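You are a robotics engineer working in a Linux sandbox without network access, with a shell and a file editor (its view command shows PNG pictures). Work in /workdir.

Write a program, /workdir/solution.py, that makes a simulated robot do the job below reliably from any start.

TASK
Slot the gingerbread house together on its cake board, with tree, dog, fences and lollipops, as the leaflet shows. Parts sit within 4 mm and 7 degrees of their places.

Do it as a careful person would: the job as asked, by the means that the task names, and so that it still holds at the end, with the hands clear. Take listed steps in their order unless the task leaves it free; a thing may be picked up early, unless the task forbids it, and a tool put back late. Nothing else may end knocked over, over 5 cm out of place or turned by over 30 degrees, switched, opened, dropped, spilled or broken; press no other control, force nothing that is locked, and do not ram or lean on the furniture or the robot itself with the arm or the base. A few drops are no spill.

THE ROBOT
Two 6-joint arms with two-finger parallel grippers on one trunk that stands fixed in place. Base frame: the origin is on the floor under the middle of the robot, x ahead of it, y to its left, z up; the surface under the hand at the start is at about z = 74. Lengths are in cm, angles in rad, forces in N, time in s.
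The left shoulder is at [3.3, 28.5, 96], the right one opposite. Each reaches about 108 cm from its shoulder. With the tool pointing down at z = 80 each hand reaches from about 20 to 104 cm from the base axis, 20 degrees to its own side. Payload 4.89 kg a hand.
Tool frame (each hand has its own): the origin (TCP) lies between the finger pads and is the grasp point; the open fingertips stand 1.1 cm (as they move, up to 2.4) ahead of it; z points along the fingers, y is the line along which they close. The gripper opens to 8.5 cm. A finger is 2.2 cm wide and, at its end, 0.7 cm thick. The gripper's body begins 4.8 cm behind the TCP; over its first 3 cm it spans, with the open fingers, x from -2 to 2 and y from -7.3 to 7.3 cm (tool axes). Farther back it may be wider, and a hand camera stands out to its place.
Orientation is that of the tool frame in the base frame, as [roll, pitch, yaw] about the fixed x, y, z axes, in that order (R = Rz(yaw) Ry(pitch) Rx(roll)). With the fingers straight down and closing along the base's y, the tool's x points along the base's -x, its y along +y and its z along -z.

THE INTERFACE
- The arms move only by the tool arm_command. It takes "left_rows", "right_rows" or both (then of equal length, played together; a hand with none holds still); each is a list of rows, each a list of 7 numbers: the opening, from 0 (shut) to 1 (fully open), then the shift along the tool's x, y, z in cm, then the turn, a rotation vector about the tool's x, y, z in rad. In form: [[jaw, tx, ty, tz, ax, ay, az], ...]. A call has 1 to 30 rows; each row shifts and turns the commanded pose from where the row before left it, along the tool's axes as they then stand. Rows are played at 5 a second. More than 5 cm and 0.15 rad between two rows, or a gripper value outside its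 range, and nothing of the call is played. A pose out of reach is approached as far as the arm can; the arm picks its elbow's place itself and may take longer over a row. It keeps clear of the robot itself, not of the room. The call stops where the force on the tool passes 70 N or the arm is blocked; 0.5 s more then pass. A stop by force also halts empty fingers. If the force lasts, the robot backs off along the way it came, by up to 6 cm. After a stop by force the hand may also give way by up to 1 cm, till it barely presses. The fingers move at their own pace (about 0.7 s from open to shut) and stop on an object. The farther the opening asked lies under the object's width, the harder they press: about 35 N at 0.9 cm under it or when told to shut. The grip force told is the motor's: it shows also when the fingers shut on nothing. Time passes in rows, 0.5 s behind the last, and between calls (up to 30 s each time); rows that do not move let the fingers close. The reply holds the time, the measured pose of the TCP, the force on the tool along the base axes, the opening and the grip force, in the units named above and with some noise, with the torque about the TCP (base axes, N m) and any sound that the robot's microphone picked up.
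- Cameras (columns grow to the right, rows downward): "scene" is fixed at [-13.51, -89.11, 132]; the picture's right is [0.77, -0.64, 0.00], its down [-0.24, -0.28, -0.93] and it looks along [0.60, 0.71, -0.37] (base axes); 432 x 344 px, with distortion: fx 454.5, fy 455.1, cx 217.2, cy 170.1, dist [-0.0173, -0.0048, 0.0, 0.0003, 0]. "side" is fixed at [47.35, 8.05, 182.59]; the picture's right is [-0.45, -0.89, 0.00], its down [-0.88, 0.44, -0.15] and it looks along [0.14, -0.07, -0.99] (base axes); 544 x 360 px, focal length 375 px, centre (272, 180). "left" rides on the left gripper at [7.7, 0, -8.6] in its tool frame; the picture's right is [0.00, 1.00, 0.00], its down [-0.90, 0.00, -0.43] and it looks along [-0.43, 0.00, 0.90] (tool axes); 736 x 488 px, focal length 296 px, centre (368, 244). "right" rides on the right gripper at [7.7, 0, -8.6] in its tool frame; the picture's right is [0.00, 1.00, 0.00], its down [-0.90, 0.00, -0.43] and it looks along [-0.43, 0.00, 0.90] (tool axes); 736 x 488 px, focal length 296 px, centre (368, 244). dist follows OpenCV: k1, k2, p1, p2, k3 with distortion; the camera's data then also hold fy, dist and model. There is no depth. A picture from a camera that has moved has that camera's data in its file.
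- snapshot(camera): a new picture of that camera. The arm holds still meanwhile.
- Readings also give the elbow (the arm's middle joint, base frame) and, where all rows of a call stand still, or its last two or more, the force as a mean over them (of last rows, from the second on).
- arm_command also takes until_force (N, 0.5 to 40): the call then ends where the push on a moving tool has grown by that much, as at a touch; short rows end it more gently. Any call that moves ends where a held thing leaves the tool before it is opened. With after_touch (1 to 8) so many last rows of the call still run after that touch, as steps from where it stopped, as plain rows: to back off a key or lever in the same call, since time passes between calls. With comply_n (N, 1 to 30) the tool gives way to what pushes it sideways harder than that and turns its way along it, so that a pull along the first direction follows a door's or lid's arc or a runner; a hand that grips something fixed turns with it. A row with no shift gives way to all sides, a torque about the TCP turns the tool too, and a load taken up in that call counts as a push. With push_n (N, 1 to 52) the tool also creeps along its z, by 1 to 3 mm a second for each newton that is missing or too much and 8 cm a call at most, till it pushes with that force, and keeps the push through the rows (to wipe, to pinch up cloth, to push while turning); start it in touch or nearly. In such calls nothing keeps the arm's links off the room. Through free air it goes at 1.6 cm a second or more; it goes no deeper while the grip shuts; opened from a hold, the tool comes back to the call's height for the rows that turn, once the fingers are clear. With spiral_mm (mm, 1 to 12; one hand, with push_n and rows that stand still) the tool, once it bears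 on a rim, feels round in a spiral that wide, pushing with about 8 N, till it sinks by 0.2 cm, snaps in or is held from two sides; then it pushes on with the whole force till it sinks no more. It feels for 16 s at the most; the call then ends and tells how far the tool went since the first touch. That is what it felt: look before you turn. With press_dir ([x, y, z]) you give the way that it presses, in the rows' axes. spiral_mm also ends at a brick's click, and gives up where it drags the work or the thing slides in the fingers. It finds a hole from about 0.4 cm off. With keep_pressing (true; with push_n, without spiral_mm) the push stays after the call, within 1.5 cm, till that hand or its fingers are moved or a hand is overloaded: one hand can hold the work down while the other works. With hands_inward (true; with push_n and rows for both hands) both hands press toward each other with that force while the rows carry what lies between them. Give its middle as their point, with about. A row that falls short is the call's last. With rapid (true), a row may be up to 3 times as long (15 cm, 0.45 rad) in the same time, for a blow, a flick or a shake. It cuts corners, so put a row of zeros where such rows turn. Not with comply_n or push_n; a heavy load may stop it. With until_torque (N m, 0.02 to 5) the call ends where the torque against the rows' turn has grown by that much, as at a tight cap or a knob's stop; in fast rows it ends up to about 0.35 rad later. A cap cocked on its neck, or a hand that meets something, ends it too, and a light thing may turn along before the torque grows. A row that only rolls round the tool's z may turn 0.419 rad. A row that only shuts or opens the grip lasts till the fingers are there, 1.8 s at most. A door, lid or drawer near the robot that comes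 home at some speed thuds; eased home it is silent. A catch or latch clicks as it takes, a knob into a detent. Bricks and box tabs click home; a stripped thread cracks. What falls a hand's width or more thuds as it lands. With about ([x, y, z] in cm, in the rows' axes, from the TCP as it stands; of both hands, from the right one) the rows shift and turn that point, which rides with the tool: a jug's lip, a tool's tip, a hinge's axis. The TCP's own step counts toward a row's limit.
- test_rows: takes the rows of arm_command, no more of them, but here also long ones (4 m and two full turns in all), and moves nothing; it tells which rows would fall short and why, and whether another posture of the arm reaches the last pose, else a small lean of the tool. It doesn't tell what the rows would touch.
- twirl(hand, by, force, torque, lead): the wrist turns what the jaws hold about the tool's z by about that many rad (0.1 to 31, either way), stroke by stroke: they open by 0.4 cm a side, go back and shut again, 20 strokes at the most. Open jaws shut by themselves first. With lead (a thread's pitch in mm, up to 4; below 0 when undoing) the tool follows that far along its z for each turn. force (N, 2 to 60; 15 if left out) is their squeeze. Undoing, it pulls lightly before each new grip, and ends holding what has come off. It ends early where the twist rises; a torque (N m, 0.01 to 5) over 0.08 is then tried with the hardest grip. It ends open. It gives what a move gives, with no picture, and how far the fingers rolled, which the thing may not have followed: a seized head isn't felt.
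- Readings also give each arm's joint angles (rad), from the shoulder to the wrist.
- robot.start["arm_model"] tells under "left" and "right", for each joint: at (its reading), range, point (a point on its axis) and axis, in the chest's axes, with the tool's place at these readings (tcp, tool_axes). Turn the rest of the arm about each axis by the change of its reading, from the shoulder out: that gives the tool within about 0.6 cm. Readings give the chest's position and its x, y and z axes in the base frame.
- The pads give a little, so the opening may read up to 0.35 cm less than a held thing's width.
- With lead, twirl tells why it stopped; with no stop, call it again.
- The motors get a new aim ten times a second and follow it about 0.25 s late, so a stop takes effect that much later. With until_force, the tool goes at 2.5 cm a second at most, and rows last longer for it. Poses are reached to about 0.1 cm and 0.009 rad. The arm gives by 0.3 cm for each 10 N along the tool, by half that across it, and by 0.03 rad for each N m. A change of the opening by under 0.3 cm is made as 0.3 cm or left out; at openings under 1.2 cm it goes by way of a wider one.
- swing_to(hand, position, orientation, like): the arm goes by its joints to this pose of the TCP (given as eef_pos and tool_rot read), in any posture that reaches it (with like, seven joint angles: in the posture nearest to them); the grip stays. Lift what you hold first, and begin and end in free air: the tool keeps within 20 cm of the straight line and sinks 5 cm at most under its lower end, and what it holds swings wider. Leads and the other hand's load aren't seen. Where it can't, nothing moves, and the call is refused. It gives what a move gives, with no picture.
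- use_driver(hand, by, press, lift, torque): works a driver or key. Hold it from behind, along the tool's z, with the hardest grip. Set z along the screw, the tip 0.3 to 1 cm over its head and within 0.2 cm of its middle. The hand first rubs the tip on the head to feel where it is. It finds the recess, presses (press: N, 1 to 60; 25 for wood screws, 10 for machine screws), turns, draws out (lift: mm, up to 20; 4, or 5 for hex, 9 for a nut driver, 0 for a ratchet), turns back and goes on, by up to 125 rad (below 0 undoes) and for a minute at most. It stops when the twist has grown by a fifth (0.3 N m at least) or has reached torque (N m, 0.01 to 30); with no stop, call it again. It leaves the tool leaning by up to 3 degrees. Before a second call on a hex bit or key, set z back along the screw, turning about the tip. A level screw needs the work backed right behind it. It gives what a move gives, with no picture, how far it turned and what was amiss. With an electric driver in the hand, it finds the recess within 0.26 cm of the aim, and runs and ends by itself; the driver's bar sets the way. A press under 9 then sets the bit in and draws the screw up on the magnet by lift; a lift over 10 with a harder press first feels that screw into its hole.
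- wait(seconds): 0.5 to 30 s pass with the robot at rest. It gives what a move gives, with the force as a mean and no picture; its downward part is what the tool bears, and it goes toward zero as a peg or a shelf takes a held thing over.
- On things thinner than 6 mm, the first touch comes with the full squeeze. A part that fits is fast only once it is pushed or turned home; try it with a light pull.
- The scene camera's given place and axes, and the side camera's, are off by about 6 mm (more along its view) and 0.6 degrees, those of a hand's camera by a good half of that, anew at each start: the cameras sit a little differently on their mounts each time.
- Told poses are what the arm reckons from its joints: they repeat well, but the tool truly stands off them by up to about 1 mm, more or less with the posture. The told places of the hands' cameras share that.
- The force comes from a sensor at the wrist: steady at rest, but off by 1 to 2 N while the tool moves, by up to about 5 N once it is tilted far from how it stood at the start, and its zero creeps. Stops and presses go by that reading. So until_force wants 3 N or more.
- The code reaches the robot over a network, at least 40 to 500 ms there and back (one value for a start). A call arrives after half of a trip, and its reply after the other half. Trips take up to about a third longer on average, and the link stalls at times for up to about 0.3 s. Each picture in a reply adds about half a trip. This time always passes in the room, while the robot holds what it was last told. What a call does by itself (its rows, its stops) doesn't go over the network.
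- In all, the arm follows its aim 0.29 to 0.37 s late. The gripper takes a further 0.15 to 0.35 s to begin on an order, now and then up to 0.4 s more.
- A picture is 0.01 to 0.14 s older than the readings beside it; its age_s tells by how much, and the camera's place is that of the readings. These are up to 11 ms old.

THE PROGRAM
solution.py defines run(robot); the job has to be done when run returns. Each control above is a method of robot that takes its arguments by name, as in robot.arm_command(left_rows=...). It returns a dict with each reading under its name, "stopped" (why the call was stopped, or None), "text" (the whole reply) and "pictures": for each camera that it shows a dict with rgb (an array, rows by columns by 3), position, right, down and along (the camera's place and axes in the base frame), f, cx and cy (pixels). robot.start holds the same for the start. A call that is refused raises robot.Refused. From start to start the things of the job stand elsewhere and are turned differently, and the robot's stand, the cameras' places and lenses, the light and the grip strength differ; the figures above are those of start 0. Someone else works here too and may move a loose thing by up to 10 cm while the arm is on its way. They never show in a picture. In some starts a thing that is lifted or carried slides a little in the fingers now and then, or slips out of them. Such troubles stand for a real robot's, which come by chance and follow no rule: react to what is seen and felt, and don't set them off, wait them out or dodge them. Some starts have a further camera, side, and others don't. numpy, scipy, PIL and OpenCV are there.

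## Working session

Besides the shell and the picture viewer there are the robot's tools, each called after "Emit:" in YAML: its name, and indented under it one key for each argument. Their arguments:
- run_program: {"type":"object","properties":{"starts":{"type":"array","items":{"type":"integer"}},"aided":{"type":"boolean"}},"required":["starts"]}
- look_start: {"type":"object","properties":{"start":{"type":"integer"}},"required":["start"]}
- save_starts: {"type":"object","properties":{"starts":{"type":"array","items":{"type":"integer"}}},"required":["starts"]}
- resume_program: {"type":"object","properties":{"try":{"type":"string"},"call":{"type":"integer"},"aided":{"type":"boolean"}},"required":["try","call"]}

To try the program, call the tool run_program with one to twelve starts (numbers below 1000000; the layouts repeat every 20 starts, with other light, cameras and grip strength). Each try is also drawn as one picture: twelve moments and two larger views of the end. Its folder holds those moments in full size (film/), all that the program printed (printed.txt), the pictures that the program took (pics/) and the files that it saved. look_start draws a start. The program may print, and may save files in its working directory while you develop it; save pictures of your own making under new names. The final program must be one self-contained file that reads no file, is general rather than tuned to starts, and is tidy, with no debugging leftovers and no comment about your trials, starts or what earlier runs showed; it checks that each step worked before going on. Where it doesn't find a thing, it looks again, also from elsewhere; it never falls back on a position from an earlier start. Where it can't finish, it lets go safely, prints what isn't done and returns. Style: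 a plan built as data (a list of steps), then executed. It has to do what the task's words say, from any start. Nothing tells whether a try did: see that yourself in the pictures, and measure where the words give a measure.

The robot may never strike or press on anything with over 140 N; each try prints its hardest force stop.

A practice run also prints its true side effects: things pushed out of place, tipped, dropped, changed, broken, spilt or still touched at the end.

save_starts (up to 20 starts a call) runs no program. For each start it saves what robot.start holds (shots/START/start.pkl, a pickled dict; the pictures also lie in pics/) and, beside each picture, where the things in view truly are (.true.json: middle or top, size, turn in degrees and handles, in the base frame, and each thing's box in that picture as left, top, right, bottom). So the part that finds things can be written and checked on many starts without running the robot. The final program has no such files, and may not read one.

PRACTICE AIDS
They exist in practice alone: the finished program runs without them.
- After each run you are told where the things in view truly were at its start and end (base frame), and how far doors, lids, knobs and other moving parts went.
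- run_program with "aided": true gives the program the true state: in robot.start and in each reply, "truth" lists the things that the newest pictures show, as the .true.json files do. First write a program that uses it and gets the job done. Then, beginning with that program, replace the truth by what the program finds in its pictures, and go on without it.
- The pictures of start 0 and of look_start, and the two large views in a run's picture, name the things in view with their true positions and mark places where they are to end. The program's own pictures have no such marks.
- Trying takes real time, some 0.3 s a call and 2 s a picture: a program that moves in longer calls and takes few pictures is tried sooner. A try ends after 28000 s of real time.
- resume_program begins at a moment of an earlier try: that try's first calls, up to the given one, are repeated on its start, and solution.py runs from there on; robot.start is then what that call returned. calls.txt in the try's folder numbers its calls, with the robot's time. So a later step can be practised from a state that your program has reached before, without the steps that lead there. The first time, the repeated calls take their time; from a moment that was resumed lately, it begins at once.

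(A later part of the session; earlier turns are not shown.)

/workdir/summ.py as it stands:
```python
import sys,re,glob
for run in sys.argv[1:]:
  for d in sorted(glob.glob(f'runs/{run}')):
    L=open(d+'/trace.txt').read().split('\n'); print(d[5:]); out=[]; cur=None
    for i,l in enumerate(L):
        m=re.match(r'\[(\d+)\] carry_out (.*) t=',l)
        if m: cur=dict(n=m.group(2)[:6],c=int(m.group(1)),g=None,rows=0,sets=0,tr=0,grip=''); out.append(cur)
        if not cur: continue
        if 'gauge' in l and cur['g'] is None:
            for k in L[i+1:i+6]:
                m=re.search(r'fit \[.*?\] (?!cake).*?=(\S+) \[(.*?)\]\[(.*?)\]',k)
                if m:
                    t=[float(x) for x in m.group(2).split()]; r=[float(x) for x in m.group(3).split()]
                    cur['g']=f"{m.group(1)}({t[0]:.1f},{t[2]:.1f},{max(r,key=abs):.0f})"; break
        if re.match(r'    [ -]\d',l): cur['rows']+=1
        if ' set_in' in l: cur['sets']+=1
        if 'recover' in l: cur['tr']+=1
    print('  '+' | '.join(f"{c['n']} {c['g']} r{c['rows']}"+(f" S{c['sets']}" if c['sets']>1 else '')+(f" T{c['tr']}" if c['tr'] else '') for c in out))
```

```bash
cd /workdir; cp -r src /workdir/src_030; python3 summ.py '030*' | cut -c1-520; grep -a -B6 -A8 "cmd " runs/030_start18/trace.txt | cut -c1-260; grep -ah " seq " runs/030*/trace.txt | grep -aE "!|/[0-9][0-9]\.|/[89]\." | cut -c1-200
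```

```text
030_start0
  door g 0.84(-0.0,0.0,-1) r10 | window 0.86(-0.0,-0.1,-1) r10 | wall 0.81(-0.0,-0.0,-2) r36 | wall 0.86(0.1,0.0,-1) r33 | roof p 0.68(0.0,-0.2,-0) r9 | roof p 0.83(-0.0,-0.0,-0) r9 | pepper 0.79(0.1,-0.0,-4) r8 S2 | forked 0.86(0.1,0.1,-0) r10 | pointe 0.88(-0.0,0.0,1) r28 | dog 0.78(0.1,0.0,0) r9 | fence 0.88(0.1,0.2,-1) r9 | fence 0.94(0.1,0.1,-0) r9 | red lo 0.85(0.0,0.0,-1) r8 | yellow 0.81(0.1,-0.0,-1) r9 T1
030_start11
  door g 0.86(0.0,0.0,-1) r12 | window 0.85(-0.0,0.1,-1) r8 | wall 0.80(-0.0,0.1,-1) r39 | wall 0.83(0.1,0.0,1) r33 | roof p 0.92(-0.1,0.0,-0) r9 | roof p 0.86(-0.0,0.1,0) r11 | pepper 0.72(-0.0,-0.1,2) r7 | forked 0.81(0.1,0.1,0) r26 | pointe 0.79(0.1,0.1,0) r28 | dog 0.70(0.0,0.1,1) r6 | fence 0.70(0.1,0.1,-0) r10 | fence 0.85(0.0,0.0,1) r8 | red lo 0.90(-0.0,-0.1,1) r10 | yellow 0.74(-0.1,-0.0,1) r10
030_start14
  door g 0.79(0.2,0.1,1) r10 | window 0.86(0.0,0.1,1) r7 | wall 0.75(-0.2,0.0,-0) r33 | wall 0.76(-0.0,-0.0,-0) r33 | roof p 0.83(-0.0,0.1,-0) r9 | roof p 0.93(-0.0,-0.1,-0) r10 | pepper 0.62(-0.0,-0.0,2) r9 | forked 0.88(0.0,-0.0,-1) r9 | pointe 0.81(-0.2,-0.2,0) r28 S2 T2 | dog 0.88(-0.1,0.2,2) r11 | fence 0.66(-0.1,0.1,-0) r9 | fence 0.89(0.1,0.2,1) r10 | red lo 0.62(0.2,0.2,1) r38 S2 T1 | yellow 0.77(-0.1,0.1,1) r10
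030_start16
  door g 0.80(0.1,0.1,0) r11 | window 0.86(0.2,0.1,-1) r10 | wall 0.78(0.0,-0.0,-1) r36 | wall 0.86(0.0,0.1,-1) r33 | roof p 0.71(0.1,0.1,0) r10 | roof p 0.84(-0.1,-0.1,1) r11 | pepper 0.76(-0.0,0.0,2) r8 | forked 0.84(-0.0,-0.0,-0) r9 | pointe 0.86(0.1,-0.0,1) r28 | dog 0.86(-0.1,0.1,1) r7 | fence 0.91(0.0,0.1,1) r10 | fence 0.86(0.1,0.1,-1) r9 | red lo 0.76(0.0,-0.0,0) r10 | yellow 0.73(0.0,0.1,-1) r20 S2 T1
030_start17
  door g 0.88(0.0,0.0,0) r10 | window 0.85(-0.0,0.1,-0) r13 | wall 0.88(-0.0,0.0,1) r35 | wall 0.82(-0.1,0.1,1) r64 S2 T1 | roof p 0.78(0.1,-0.1,0) r10 | roof p 0.88(0.0,0.1,0) r10 | pepper 0.70(0.0,-0.0,-1) r8 | forked 0.69(0.1,0.0,0) r7 | pointe 0.84(-0.0,0.0,-1) r28 | dog 0.88(-0.0,0.0,1) r7 | fence 0.82(-0.0,0.1,-0) r9 | fence 0.79(-0.1,0.0,-1) r7 | red lo 0.78(0.0,-0.0,0) r10 | yellow 0.71(0.0,-0.1,0) r18 S2 T1
030_start18
  door g 0.83(0.1,0.0,-1) r7 | window 0.86(-0.1,0.1,-0) r12 | wall 0.82(-0.0,-0.0,-1) r33 | wall 0.85(0.1,-0.1,-1) r32 | roof p 0.72(0.0,-0.0,0) r11 | roof p 0.88(-0.0,-0.1,0) r10 | pepper 0.74(-0.0,-0.0,2) r11 | forked 0.85(-0.1,0.1,0) r9 | pointe 0.83(-0.0,0.1,0) r25 | dog 0.81(-0.1,0.1,1) r8 | fence 0.81(-0.1,0.2,0) r11 | fence 0.89(-0.2,0.1,1) r10 | red lo 0.66(0.2,0.0,-1) r8 | yellow 0.70(0.1,0.1,-1) r10 T1
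030_start5
  door g 0.88(-0.1,0.1,1) r13 | window 0.81(-0.1,-0.0,0) r10 | wall 0.79(-0.1,0.0,-1) r33 | wall 0.72(-0.0,0.0,1) r63 S2 T1 | roof p 0.90(-0.1,-0.4,1) r10 | roof p 0.57(0.1,0.1,-6) r9 | pepper 0.65(-0.0,-0.0,2) r8 | forked 0.79(0.2,0.1,-1) r13 | pointe 0.74(-0.0,0.1,1) r27 | dog 0.89(-0.1,0.0,1) r7 | fence 0.85(-0.1,0.1,1) r7 | fence 0.93(0.0,0.1,-0) r9 | red lo 0.80(-0.0,-0.1,0) r9 | yellow 0.78(-0.2,0.0,3) r10
030_start9
  door g 0.80(-0.1,0.1,-0) r16 | window 0.84(-0.1,-0.0,-0) r7 | wall 0.80(0.0,0.1,0) r35 | wall 0.76(0.0,0.0,1) r31 | roof p 0.78(-0.0,0.1,0) r10 | roof p 0.86(-0.0,0.1,-0) r7 | pepper 0.72(0.0,0.0,-2) r7 | forked 0.71(0.0,-0.1,1) r9 | pointe 0.71(-0.1,0.1,1) r29 | dog 0.83(0.1,0.1,2) r11 | fence 0.86(0.1,-0.0,-2) r10 | fence 0.83(0.0,-0.0,0) r12 | red lo 0.67(-0.0,-0.1,1) r9 | yellow 0.85(0.0,-0.1,-3) r20 T11
[745]   fit [160] yellow lollipop 73/82=0.89 [-0.09 0.15 -0.16][ 1. -0.2 -3.7]
[745]   -> False
[745]  sighted
[745]   fit [160] yellow lollipop 74/82=0.90 [-0.08 0.  -0.12][ 0. -0.3 -0. ]
[745]   -> [-0.08 0.  -0.12][ 0. -0.3 -0. ]
[745]  grasp yellow lollipop right
[746]   cmd right {'until_force': 4} pos [49.76 -5.51 77.39] F [-2.7  2.5  1.8] w 4.21 | stopped in row 10 (right hand): the force on the tool passed | 
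[747]   TROUBLE the right hand met something on its way to the yellow lollipop
[747]  recover
[747]  locate yellow lollipop
[752]   fit [161, 162] yellow lollipop 138/153=0.90 [-0.1 -0.02 -0.09][-0.1 -0.1 7.9]
[752]   fit [161, 162] yellow lollipop 144/161=0.89 [-0.  0.  -0.01][0. 0.1 0. ]
[752]   fit [161, 162] yellow lollipop 139/155=0.90 [-0.06 0.09 -0.07][ 0.9 -0.4 -7. ]
[752]   fit [161, 162] yellow lollipop 145/161=0.90 [-0.01 0.  -0.02][-0.  0.2 0. ]
[752]   fit [161, 162] yellow lollipop 136/161=0.84 [-0.09 -0.03 -0.11][ 0.4 -0.1 4. ]
[597]   seq 0.62>0.65/26.4
[588]   seq 0.62>0.59/26.4
[629]   seq 0.62>0.64/24.6
[480]   seq 0.62>0.55/22.0
[311]   seq 0.62>0.56/30.5
[548]   seq 0.62>0.65/22.5
```

```bash
cd /workdir; awk '/carry_out yellow/{c++} c==1' runs/030_start9/trace.txt | cut -c1-170 | awk '/recover/{r++} r<2' | awk '/fit \[/{n++; if(n>3) next} !/fit \[/{n=0} {print}' | head -120
```

```text
[749] carry_out yellow lollipop t=2061 cpu=205
[749]  locate yellow lollipop
[754]   fit [153, 154] yellow lollipop 144/161=0.89 [ 0.09 -0.01 -0.05][-0.3 -0.3 3.2]
[754]   fit [153, 154] yellow lollipop 138/156=0.88 [0.01 0.  0.02][-0. 0. 0.]
[754]   fit [153, 154] yellow lollipop 143/161=0.89 [ 0.09 -0.02 -0.06][ 0.4 -0.1 -9.6]
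[754]   -> [ 76.17 -14.67  74.5 ] vs truth [-0.13  0.03 -0.  ] tilt 90
[754]  chain  l/0:w3.0:0.6+1.9 l/0:w3.0:0.0+1.9 l/35:w3.0:0.9+1.9 l/53:w3.0:1.7+0.0 cpu 20.4
[757]  has_moved yellow lollipop
[757]   fit [155] yellow lollipop 67/79=0.85 [-0.12 0.12 0.09][-0.3 0.2 1. ]
[757]   -> False
[757]  sighted
[757]   fit [155] yellow lollipop 62/78=0.79 [-0.11 0.  0.07][ 0. 0. -0.]
[757]   -> [-0.11 0.  0.07][ 0. 0. -0.]
[757]  grasp yellow lollipop left
[762]   seq 2.89>2.95/0.6 2.89>2.93/2.2
[762]   pinch True tries 2 err before [ 0.01 -0.01 0.03][-0.  0. -0.1] moved [-0.01 0.  0. ][ 0. 0. -0.] dF [ 0.3 -0.1 -0.1]
[762]   -> width 2.93 grip 2.2 [-0.7  0.7  1.1]
[763]  chain  l:w3.0:0.0+0.0 l/0:w3.0:0.0+1.9 l/35:w3.0:0.9+1.9 l/53:w3.0:1.7+0.0 cpu 9.2
[763]  lay_down yellow lollipop
[771]   gauge yellow lollipop
[771]    fit [156, 157, 158] yellow lollipop 172/203=0.85 [ 0.02 -0.36 -0.08][-2.7 -0. -0.1]
[771]    -> vs truth [-0.07 -0.14  0.1 ] tilt 90
[776]   -> True
[776]  locate yellow lollipop
[780]   fit [159, 160] yellow lollipop 140/159=0.88 [-0.01 0.11 0.06][ 0.7 0.2 -1. ]
[780]   fit [159, 160] yellow lollipop 132/159=0.83 [-0.01 0.  0.04][ 0.  0.1 -0. ]
[780]   fit [159, 160] yellow lollipop 132/159=0.83 [0.04 0.09 0.07][ 2.3 -0.7 -7.8]
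[780]   -> [51.09 45.04 74.5 ] vs truth [-0.01 -0.06 -0.  ] tilt 90
[780]  chain  l/35:w3.0:0.9+1.9 l/53:w3.0:1.7+0.0 cpu 0.3
[782]  has_moved yellow lollipop
[782]   fit [161] yellow lollipop 76/76=1.00 [-0.02 0.11 -0. ][ 1.3 -0.1 1.4]
[782]   -> False
[782]  sighted
[782]   fit [161] yellow lollipop 76/76=1.00 [-0.02 0.  0. ][ 0. -0. 0.]
[782]   -> [-0.02 0.  0. ][ 0. -0. 0.]
[782]  grasp yellow lollipop left
[787]   seq 2.89>2.95/0.5 2.89>2.95/1.6
[787]   pinch True tries 2 err before [ 0.  0.03 -0.04][0. 0.1 0.1] moved [-0.01 -0.  -0.01][-0. 0. 0.] dF [ 0.1 -0.1  0.1]
[787]   -> width 2.95 grip 1.6 [-1.  -0.3  1.4]
[788]  chain  l:w3.0:0.0+0.0 l/53:w3.0:1.7+0.0 cpu 0.2
[788]  set_in yellow lollipop
[799]   gauge yellow lollipop
[799]    fit [162, 163, 164, 165] yellow lollipop 214/291=0.74 [ 0.02 -0.06 -0.04][ 0.7 -0.3 0. ]
[799]    -> vs truth [-0.11  0.05 -0.01] tilt 0
[810]   has_moved cake board
[810]    fit [166, 167, 168] cake board 297/326=0.91 [ 0.04 0.02 -0.01][0. 0. 0.]
[810]    -> False
[810]   line_up
[810]    fit [166, 167, 168] yellow lollipop 129/207=0.62 [ 0.05 0.19 -0.03][ 1. -0.5 -0. ] cake board 296/326=0.91 [ 0.05 0.01 -0.01][-0. 0. -0.]
[810]    -> vs truth [ 0.03 -0.07  0.01] tilt 1
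[810]   lower yellow lollipop
     0.07  0.02  1.54 rot [ 0.13 -0.05 -0.15] F [-0.6 -0.9  0.1] g 2.1
    -0.08 -0.03  1.55 rot [ 0.13 -0.05 -0.15] F [ 0.4 -0.5 -0.4] g 1.6
    -0.02  0.05  1.53 rot [-0.21  0.28  0.31] F [ 0.1 -0.1 -0.2] g 1.6
     0.04 -0.05  1.62 rot [ 0.13 -0.05 -0.15] F [-0.1 -0.5  0.2] g 2.1
     0.04 -0.07  1.36 rot [ 0.13 -0.05 -0.15] F [-0.1 -0.8  2.1] g 2.0
     0.12  0.07  1.54 rot [ 0.13 -0.05 -0.15] F [ 0.5 -0.6 -0. ] g 1.6
     0.12  0.08  1.28 rot [ 0.13 -0.05 -0.15] F [ 0.4 -0.8  1.9] g 2.2
    -0.19  0.02  1.57 rot [ 0.19 -0.05 -0.15] F [ 0.5 -0.5  0.3] g 1.6
    -0.07  0.04  1.52 rot [ 0.19 -0.05 -0.15] F [ 0.6 -0.2  0.1] g 1.4
    -0.17 -0.06  1.56 rot [-0.32  0.28  0.37] F [ 0.1 -0.1 -0.9] g 1.7
    -0.13 -0.01  1.57 rot [ 0.19 -0.05 -0.15] F [-0.  -0.8 -0.1] g 1.4
    -0.12 -0.03  1.29 rot [ 0.19 -0.05 -0.15] F [ 0.7 -0.6  0.7] g 1.9
    -0.13 -0.04  1.02 rot [ 0.19 -0.05 -0.15] F [ 1.1 -0.8  2.1] g 1.7
     0.07 -0.08  1.40 rot [ 0.19 -0.05 -0.15] F [ 0.3 -0.2  0.1] g 2.0
     0.04 -0.08  1.11 rot [ 0.19 -0.05 -0.15] F [ 0.3 -0.2  0.3] g 1.9
     0.05 -0.10  0.83 rot [ 0.19 -0.05 -0.15] F [ 0.3 -0.9  1. ] g 1.5
     0.02 -0.09  0.49 rot [ 0.19 -0.05 -0.15] F [ 0.3 -0.9  0.1] g 1.4
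     0.04 -0.12  0.18 rot [ 0.19 -0.05 -0.15] F [ 0.7 -0.4 -0.5] g 0.0
     0.01 -0.10 -0.13 rot [ 0.19 -0.05 -0.15] F [ 0.6 -0.3  0.2] g 0.1
     0.04 -0.11 -0.44 rot [ 0.19 -0.05 -0.15] F [ 0.4 -0.5  0.4] g 0.0
[844]   gauge yellow lollipop
[844]    fit [169, 170] yellow lollipop 10/91=0.11 [0.19 0.16 0.02][ 0.9 -1.8 -0. ]
[844]    fit [169, 170] yellow lollipop 5/82=0.06 [-0.01 -0.01 -0. ][-0.  0.1 0. ]
[844]    fit [169, 170] yellow lollipop 3/97=0.03 [0.93 0.62 0.08][ 3.8 -8.8 -0.2]
[844]    TROUBLE the yellow lollipop can't be made out in the fingers
[851]   gauge yellow lollipop
[851]    fit [171, 172, 173, 174] yellow lollipop 12/179=0.07 [ 0.34 -0.16 -0.01][-0.9 -3.3 -0. ]
[851]    fit [171, 172, 173, 174] yellow lollipop 9/153=0.06 [ 0.33 -1.18 -0.14][-7.2 -3.2 0.1]
[851]    fit [171, 172, 173, 174] yellow lollipop 3/181=0.02 [ 0.15 -0.6 -0.07][-3.8 -1.5 0.1]
[851]    TROUBLE the yellow lollipop can't be made out in the fingers
[852]   TROUBLE the yellow lollipop hasn't gone home
[852]  recover
[854]  locate yellow lollipop
[854]   hunt yellow lollipop
[866]    has_moved cake board
[866]     fit [176, 177, 178, 179] cake board 627/664=0.94 [-0.06 0.01 0.02][ 0. -0. 0.]
[866]     -> False
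[866]    has_moved garden rack
[866]     fit [176, 177, 178, 179] garden rack 1144/1217=0.94 [ 0.03 -0.02 -0. ][ 0. -0. -0.]
[866]     -> False
[866]    has_moved house rack
[866]     fit [176, 177, 178, 179] house rack 405/479=0.85 [-0.08 -0.11 -0.02][-0. 0. -0.]
[866]     -> False
[866]    find_part yellow lollipop
[866]     fit [176, 177, 178, 179] yellow lollipop 20/88=0.23 [ 0.49 -0.74 0.02][ 1.7 1.3 -1. ]
[866]     fit [176, 177, 178, 179] yellow lollipop 17/78=0.22 [-0.21 0.  0. ][0. 1.6 0. ]
[866]     fit [176, 177, 178, 179] yellow lollipop 18/89=0.20 [ 0.45 -0.69 0.02][ 2.3 1.6 -0.8]
[866]     -> False vs truth [-3.16 -1.98  4.22] tilt 90
[883]    has_moved cake board
[883]     fit 12 cake board 1415/1500=0.94 [-0.05 0.04 0.05][0. 0. 0.1]
[883]     -> False
[883]    has_moved garden rack
[883]     fit 12 garden rack 2416/2578=0.94 [ 0.05 -0.01 0.01][-0. 0. -0.]
[883]     -> False
[883]    has_moved house rack
[883]     fit 12 house rack 1801/1951=0.92 [-0.05 -0.09 -0.01][-0. -0. 0.]
[883]     -> False
[883]    find_part yellow lollipop
[883]     fit 12 yellow lollipop 48/229=0.21 [ 3.61 -0.32 1.2 ][ -4. -35.5 -0.4]
[883]     fit 12 yellow lollipop 48/243=0.20 [-4.54 -0.24 1.36][-7.8 40.4 -0.9]
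[883]     fit 12 yellow lollipop 18/273=0.07 [ 0.21 -0.  -0.13][-0. -1.9 -0. ]
[883]     fit 12 yellow lollipop 54/220=0.25 [ 0.65 0.95 -0. ][-3.7 -5.8 0.2]
[883]     fit 12 yellow lollipop 55/222=0.25 [-0.33 0.  -0. ][ 0.  1.8 -0. ]
[883]     fit 12 yellow lollipop 55/223=0.25 [-0.43 -1.07 0. ][0.9 4.2 0.2]
[883]     fit 12 yellow lollipop 55/224=0.25 [ 0.3 -0.  0.03][-0. -1. -0.]
[883]     fit 12 yellow lollipop 29/60=0.48 [-0.05 -0.51 -0.05][ -4.4 -5. -14.3]
[883]     fit 12 yellow lollipop 12/49=0.24 [ 0.22 -0.07 0.03][ 1.5 -10.7 -2.1]
[883]     fit 12 yellow lollipop 42/182=0.23 [ 0.68 -0.62 0.58][-9.5 -6.3 1.5]
[883]     fit 12 yellow lollipop 35/67=0.52 [-0.01 0.41 -0.14][ 2.1 -2.5 -4.6]
```

```bash
cd /workdir && ls && wc src/*.py && ls runs | tail -30
```

```text
base.py
build.py
dev.py
devrun.py
dv.py
ed.py
exp1.py
exp2.py
exp3.py
exp4.py
exp5.py
exp6.py
exp7.py
leaflets.pkl
lib.py
m0.txt
m1.txt
mock0.py
mock1.py
mock2.py
mock3.py
mock_a.txt
mont.py
pics
runs
shots
solution.py
src
src_030
st.py
start0
summ.py
summ2.py
t1.py
t10.py
t11.py
t12.py
t13.py
t14.py
t15.py
t16.py
t17.py
t18.py
t19.py
t2.py
t20.py
t21.py
t22.py
t23.py
t24.py
t25.py
t26.py
t27.py
t28.py
t29.py
t3.py
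t4.py
t5.py
t6.py
t7.py
t8.py
t9.py
tones.pkl
   286   1466  11586 src/a_geometry.py
   114    813   5820 src/b_models.py
   375   2375  19235 src/c_vision.py
   417   2563  21689 src/d_motion.py
   183   1265   8691 src/e_kit.py
   365   2170  18808 src/f_scene.py
   285   1940  15197 src/g_planner.py
   352   1767  16262 src/h_builder.py
    41    163   1538 src/i_plan.py
  2418  14522 118826 total
020_start13
020_start15
020_start19
020_start2
020_start4
020_start8
021_start12
021_start15
022_start15
022_start4
023_start15
024_start0
024_start1
024_start3
024_start5
024_start6
024_start7
025_start7
026_start7
027_start7
028_start7
029_start7
030_start0
030_start11
030_start14
030_start16
030_start17
030_start18
030_start5
030_start9
```

```bash
cd /workdir && cat src/h_builder.py
```

```text
# --------------------------------------------------------------- building

ATTEMPTS = 12
TOUCH = 1.6
STRIDE = 0.3
STIFFNESS = 19.0
USUAL_STRENGTH = 33.0
SAFE_UNDER = 0.08
TOLERANCE = (0.3, 5.5 * DEG)
ACROSS = [(0, y) for y in (0, 0.05, -0.05, 0.1, -0.1, 0.025, -0.025, 0.15, -0.15, 0.075, -0.075)]
AROUND = [(0, 0)] + [(r * np.cos(a), r * np.sin(a)) for r in (0.12, 0.25) for a in np.arange(5) * 0.8 * np.pi + 5 * r]


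class Builder:
    """Carries out the steps of a plan and checks each."""

    def __init__(self, robot, plan):
        self.plan = plan
        self.rig = Rig(robot)
        self.scene = Scene(self.rig)
        self.planner = Planner(self.scene)
        self.doubts = self.unseen = 0
        self.strength = {}

    def undone(self):
        return [step for step in self.plan if not any(part.step is step for part in self.scene.parts)]

    def build(self):
        self.strength = {hand: self.rig.full_grip(hand) for hand in HANDS}
        self.scene.survey()
        for _ in range(3):
            for step in self.undone():
                self.carry_out(step)
            self.inspect()
            if not self.undone():
                break

    def carry_out(self, step):
        for _ in range(ATTEMPTS):
            try:
                part = self.part_for(step)
                if part.hand is None:
                    self.pick_up(part, step)
                self.deliver(part, step)
                if part.step:
                    return self.check(part)
            except Trouble as trouble:
                print(f"{step.part}: {trouble}")
                self.recover(trouble)
        raise Trouble(f"the {step.part} can't be set in")

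    def part_for(self, step):
        """Of two parts that are alike, the one that leaves the easier work in all."""
        free = [part for part in self.scene.parts if part.name == step.part and part.step is None]
        steps = [step] + [later for later in self.undone() if later.part == step.part and later is not step]

        def cost(parts):
            return sum(min(self.planner.chain(*pair)[0], 50) if self.scene.knows(pair[0]) else 50
                       for pair in zip(parts, steps))

        free = [part for part in free if part.hand] or free
        return free[0] if len(free) == 1 else min(itertools.permutations(free), key=cost)[0]

    @contextlib.contextmanager
    def trying(self, stance):
        """If what is done at a stance fails, others are preferred from then on."""
        try:
            yield
        except Trouble:
            self.planner.failures.append(stance)
            raise

    # gripping

    def holds(self, part):
        """Whether a part is in the fingers: by their force or, where that is too small to tell, by sight."""
        rig, hand = self.rig, part.hand
        return rig.grip_force(hand) > 1.5 or not rig.slipped[hand] and self.scene.shows(rig.view(hand), part)

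    def pinch(self, hand, pinch, opening):
        """Closes the fingers lightly.  They don't stop at just the same width each time, so a slack grip is made anew.

        Where they feel nothing they are ordered further, but not so far under their reading that they squeeze hard.
        """
        rig = self.rig
        idle, order = min(rig.grip_force(hand), 0.6), pinch.width - pinch.under
        wanted = pinch.force * min(self.strength[hand] / USUAL_STRENGTH, 1)
        for attempt in range(16):
            closed = rig.set_opening(hand, order)
            force = rig.grip_force(hand) - idle
            if closed and force > max(wanted * 0.94 ** attempt, 0.8):
                return True
            if force < 0.5 and attempt:
                order = np.clip(rig.opening(hand) - SAFE_UNDER, order - 0.04, order)
            rig.set_opening(hand, opening)
        return False

    def grasp(self, hand, part, grip, goal, opening):
        """Feels its way to a grip from just behind it and closes the fingers; backs off again if that goes wrong."""
        rig, start = self.rig, self.rig.aim[hand]
        if not rig.line(hand, goal @ shift(0, 0, -0.4), 0.5, rest=4, until_force=4):
            rig.line(hand, start, 1.0)
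            raise Trouble(f"the {hand} hand met something on its way to the {part.name}")
        zero = rig.force(hand)
        rig.line(hand, goal, 0.2, rest=5)
        push = (zero - rig.force(hand)) @ goal[:3, 2]
        if push > 1:
            rig.line(hand, goal @ shift(0, 0, -min(0.1 + push / STIFFNESS, 0.4)), 0.2, rest=3)
        if not self.pinch(hand, grip.pinch, opening):
            self.let_go(hand, opening)
            raise Trouble(f"the {hand} hand didn't get hold of the {part.name}")

    def let_go(self, hand, opening):
        rig = self.rig
        rig.set_opening(hand, opening)
        rig.line(hand, rig.aim[hand] @ BACK, 0.8)

    def pick_up(self, part, step):
        rig, scene = self.rig, self.scene
        scene.locate(part)
        _, chain = self.planner.course(part, step)
        if chain is None:
            self.draw_clear(part)
            raise Trouble(f"no grip had room to take the {part.name} to its seat")
        stance, hand, grip = chain[0], chain[0].hand, chain[0].grip
        with self.trying(stance):
            rig.make_way(hand, [stance.tool, shift(stance.lift) @ stance.tool], stance.opening)
            rig.travel(hand, stance.tool @ BACK, stance.opening)
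            view = rig.view(hand)
            if scene.has_moved([view], part):
                raise Trouble(f"the {part.name} isn't where it was")
            self.grasp(hand, part, grip, scene.sighted(view, part) @ grip.tool, stance.opening)
            part.take(hand, grip)
            if not rig.line(hand, shift(stance.lift) @ rig.aim[hand], 0.6, rest=2) or not self.holds(part):
                raise Trouble(f"the {part.name} didn't come up")

    def draw_clear(self, part):
        """Puts the shut fingers on a part that lies too close to something and draws it away from there."""
        rig = self.rig
        for hand, tool, way in itertools.islice(self.planner.drags(part), 1):
            rig.make_way(hand, [tool, shift(way) @ tool], 0)
            rig.travel(hand, tool @ BACK, 0.1)
            rig.line(hand, tool @ shift(0, 0, -0.3), 0.5, rest=4, until_force=4)
            rig.play(hand, [], rest=6, push_n=4)
            rig.line(hand, shift(way) @ rig.aim[hand], 0.25, push_n=4)
            rig.line(hand, rig.aim[hand] @ BACK, 0.8)
            part.pose, part.packed = shift(way) @ part.pose, False

    def hand_over(self, part, giver, taker):
        rig = self.rig
        rig.travel(giver.hand, self.planner.meeting(part, giver, taker) @ giver.grip.tool)
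        self.gauge(part, 2)
        if grips_clash(part.grip, taker.grip) == np.inf:
            raise Trouble(f"the {part.name} has slid in the fingers")
        rig.travel(taker.hand, rig.where(part) @ taker.grip.tool @ BACK, taker.grip.opening)
        place = self.scene.sighted(rig.view(taker.hand), part)
        self.grasp(taker.hand, part, taker.grip, place @ taker.grip.tool, taker.grip.opening)
        given = part.grip
        part.take(taker.hand, taker.grip)
        self.let_go(giver.hand, given.opening)
        rig.park(giver.hand)
        if not self.holds(part):
            raise Trouble(f"the {part.name} was lost between the hands")

    # setting down and setting in

    def deliver(self, part, step):
        """Takes a held part to its seat, by way of the other hand if need be, or puts it down for another grip."""
        for _ in range(6):
            goal, chain = self.planner.course(part, step)
            if chain is None:
                return self.put_down(part)
            if chain[0].hand != chain[1].hand:
                self.hand_over(part, *chain[:2])
                continue
            with self.trying(chain[1]):
                if self.lay_down(part, chain[1]) if len(chain) == 4 else self.set_in(part, goal, chain[1]):
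                    return
        raise Trouble(f"the {part.name} doesn't stay still in the fingers")

    def gauge(self, part, count):
        """Measures how a part sits in the fingers, by its hand's own picture and so many of the other hand."""
        self.scene.gauge(self.scene.looks_at(part, count) + [self.rig.view(part.hand)], part)

    def lay_down(self, part, stance):
        """Lays a held part on the table.  Returns False if it sits otherwise in the fingers than was thought."""
        rig, hand = self.rig, part.hand
        rig.travel(hand, shift(stance.lift) @ stance.tool)
        self.gauge(part, 2)
        if not is_near(part.grip.tool, stance.grip.tool, 1, 10 * DEG):
            return False
        rig.make_way(hand, [stance.tool, stance.tool @ BACK], stance.opening)
        rig.line(hand, shift(0.15 * Z) @ stance.place @ part.grip.tool, 0.4, rest=2, until_force=3)
        part.leave(stance.place)
        self.let_go(hand, stance.opening)
        return True

    def set_in(self, part, step, stance):
        """Sets a held part in its seat.  Returns False if it sits otherwise in the fingers than was thought."""
        rig, scene, hand = self.rig, self.scene, part.hand
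        holder, way = self.planner.holder(step), self.planner.way_in(step)
        seat = inverse(holder.pose) @ stance.place
        if part.kind.slight:
            rig.travel(hand, self.planner.showplace(part, stance))
            self.gauge(part, 3)
            stances = self.planner.stances([part.grip], [stance.place], stance.lift, [hand])
            if not stances or self.planner.crowding(part, stances[0]) == np.inf:
                return False
            stance = stances[0]
        rig.travel(hand, shift(stance.lift) @ stance.tool, ways=[way])
        views = scene.looks_at(part, 2, also=carry(stance.place, part.solid.middle * (1, 1, 0))) + [rig.view(hand)]
        if scene.has_moved(views, holder, 0.8):
            raise Moved(holder)
        if not part.kind.slight:
            scene.gauge(views, part)
        scene.line_up(views, part, holder)
        goal = holder.pose @ seat @ part.grip.tool
        if not is_near(goal, stance.tool, 0.5, 4 * DEG):
            return False
        rig.make_way(hand, [goal, goal @ BACK], stance.opening)
        try:
            self.lower(part, step, goal)
            self.confirm(part, holder.pose @ seat)
        except Trouble:
            rise = step.entry + 1 - (rig.aim[hand] - goal)[:3, 3] @ way
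            rig.make_way(hand, [shift(rise * way) @ rig.aim[hand]], stance.opening)
            rig.line(hand, shift(rise * way) @ rig.aim[hand], 0.5, rest=2)
            raise
        rig.make_way(hand, [goal @ BACK], stance.opening)
        part.leave(holder.pose @ seat)
        part.step, part.packed = None if step.stopover else step, holder is part.rack
        self.let_go(hand, stance.opening)
        return True

    def confirm(self, part, seat):
        """Looks whether a part has gone home or has only slid in the fingers.

        After two such doubts in a row it is let go all the same, for it shows better then.
        """
        corners = part.solid.outline if part.kind is not STICK_KIND else np.array([5 * Y, -5 * Y])
        self.doubts, grip = self.doubts + 1, part.grip
        for count in (1, 3):
            part.take(part.hand, grip)
            with contextlib.suppress(Trouble):
                self.gauge(part, count)
                off = np.linalg.norm(carry(self.rig.where(part), corners) - carry(seat, corners), axis=1).max()
                if off < 0.9 or self.doubts > 2:
                    self.doubts = 0
                    return
        raise Trouble(f"the {part.name} hasn't gone home")

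    def lower(self, part, step, goal):
        """Lowers a part into its seat in short strides, and where it meets something tries a little to the side.

        The grip is so light that a part would slide in it before a moving hand felt the push; so the hand feels at rest.
        """
        rig, hand, way = self.rig, part.hand, self.planner.way_in(step)
        foot = carry(part.pose, part.solid.skin[part.solid.skin[:, 2] < 1])
        sideways = (goal @ part.pose)[:3, :2]
        level, zero = step.entry + 0.15, None
        for offset in ACROSS if step.entry < 2 and not part.kind.loose else AROUND:
            order = rig.home_in(hand, shift(level * way + sideways @ offset) @ goal, way, foot)
            zero, top = rig.force(hand) if zero is None else zero, level
            for _ in range(int(level / STRIDE) + 8):
                rig.line(hand, shift((level - STRIDE - top) * way) @ order, 0.2, rest=4)
                push = rig.force(hand) - zero
                aside = push - push @ way * way
                if np.linalg.norm(aside) > max(TOUCH, 0.6 * push @ way) and not part.kind.slight:
                    order = shift(0.06 * unit(aside)) @ order
                elif push @ way > TOUCH or (level := level - STRIDE) < -0.2:
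                    break
            if level < STRIDE + 0.05:
                return
            level += 0.1 * (level < step.entry)
        raise Trouble(f"the {part.name} doesn't go in")

    # checking

    def is_seated(self, views, part):
        """Whether the views show a part in its seat; None if they show too little of it."""
        match, place = self.scene.trial(views, part, 0.3)
        distance, angle = gap(place, part.pose)
        if match.expected < 25:
            return None
        return match.share > 0.45 and distance < TOLERANCE[0] and angle < TOLERANCE[1]

    def check(self, part, views=()):
        """Looks at a part that should be in its seat, from up to four sides; if it isn't, its step counts as undone."""
        views = list(views)
        for count in (2, 3, 4):
            while len(views) < count and (view := self.scene.look_at(part, earlier=views)):
                views.append(view)
            self.scene.adjust(views, self.scene.board, 0.2)
            if self.is_seated(views, part):
                return
        part.step = None
        raise Trouble(f"the {part.name} isn't in its seat")

    def inspect(self):
        """Checks the finished work once more."""
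        views = self.scene.looks_at(self.scene.board, 4)
        self.scene.adjust(views, self.scene.board, 0.2)
        for part in self.scene.riders(self.scene.board):
            if not self.is_seated(views, part):
                try:
                    self.check(part)
                except Trouble as trouble:
                    print(trouble)

    # mishaps

    def recover(self, trouble):
        """Takes note of what has left the fingers or been moved, and puts down what can't be made out in them."""
        rig = self.rig
        self.unseen = (self.unseen + 1) * isinstance(trouble, Unseen)
        for part in self.scene.parts:
            if part.hand:
                rig.play(part.hand, [], rest=4)
                if not self.holds(part):
                    print(f"the {part.name} has left the fingers")
                    part.leave(rig.where(part))
                    self.scene.forget(part)
                elif self.unseen > 1:
                    self.put_down(part)
        if isinstance(trouble, Moved):
            with contextlib.suppress(Trouble):
                self.scene.hunt(trouble.body)

    def put_down(self, part):
        """Lowers a held part to a bare spot of the table and lets go of it there."""
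        rig, hand = self.rig, part.hand
        for point, _ in self.planner.open_spots(part, 12):
            with contextlib.suppress(Trouble):
                rig.travel(hand, shift(point + 16 * Z) @ DOWN)
                break
        rig.line(hand, shift((TABLE - rig.tool(hand)[2, 3]) * Z) @ rig.aim[hand], 0.5, until_force=4)
        grip = part.grip
        part.leave(rig.where(part))
        self.let_go(hand, grip.opening)

    def finish(self):
        """Lets go of anything still held and takes the hands clear."""
        for part in self.scene.parts:
            with contextlib.suppress(Trouble):
                if part.hand and self.scene.knows(part.rack):
                    self.deliver(part, Step(part.name, part.slot, RACK_DEPTH, stopover=part.rack))
            if part.hand:
                self.put_down(part)
        for hand in HANDS + HANDS[:1]:
            self.rig.park(hand)
```

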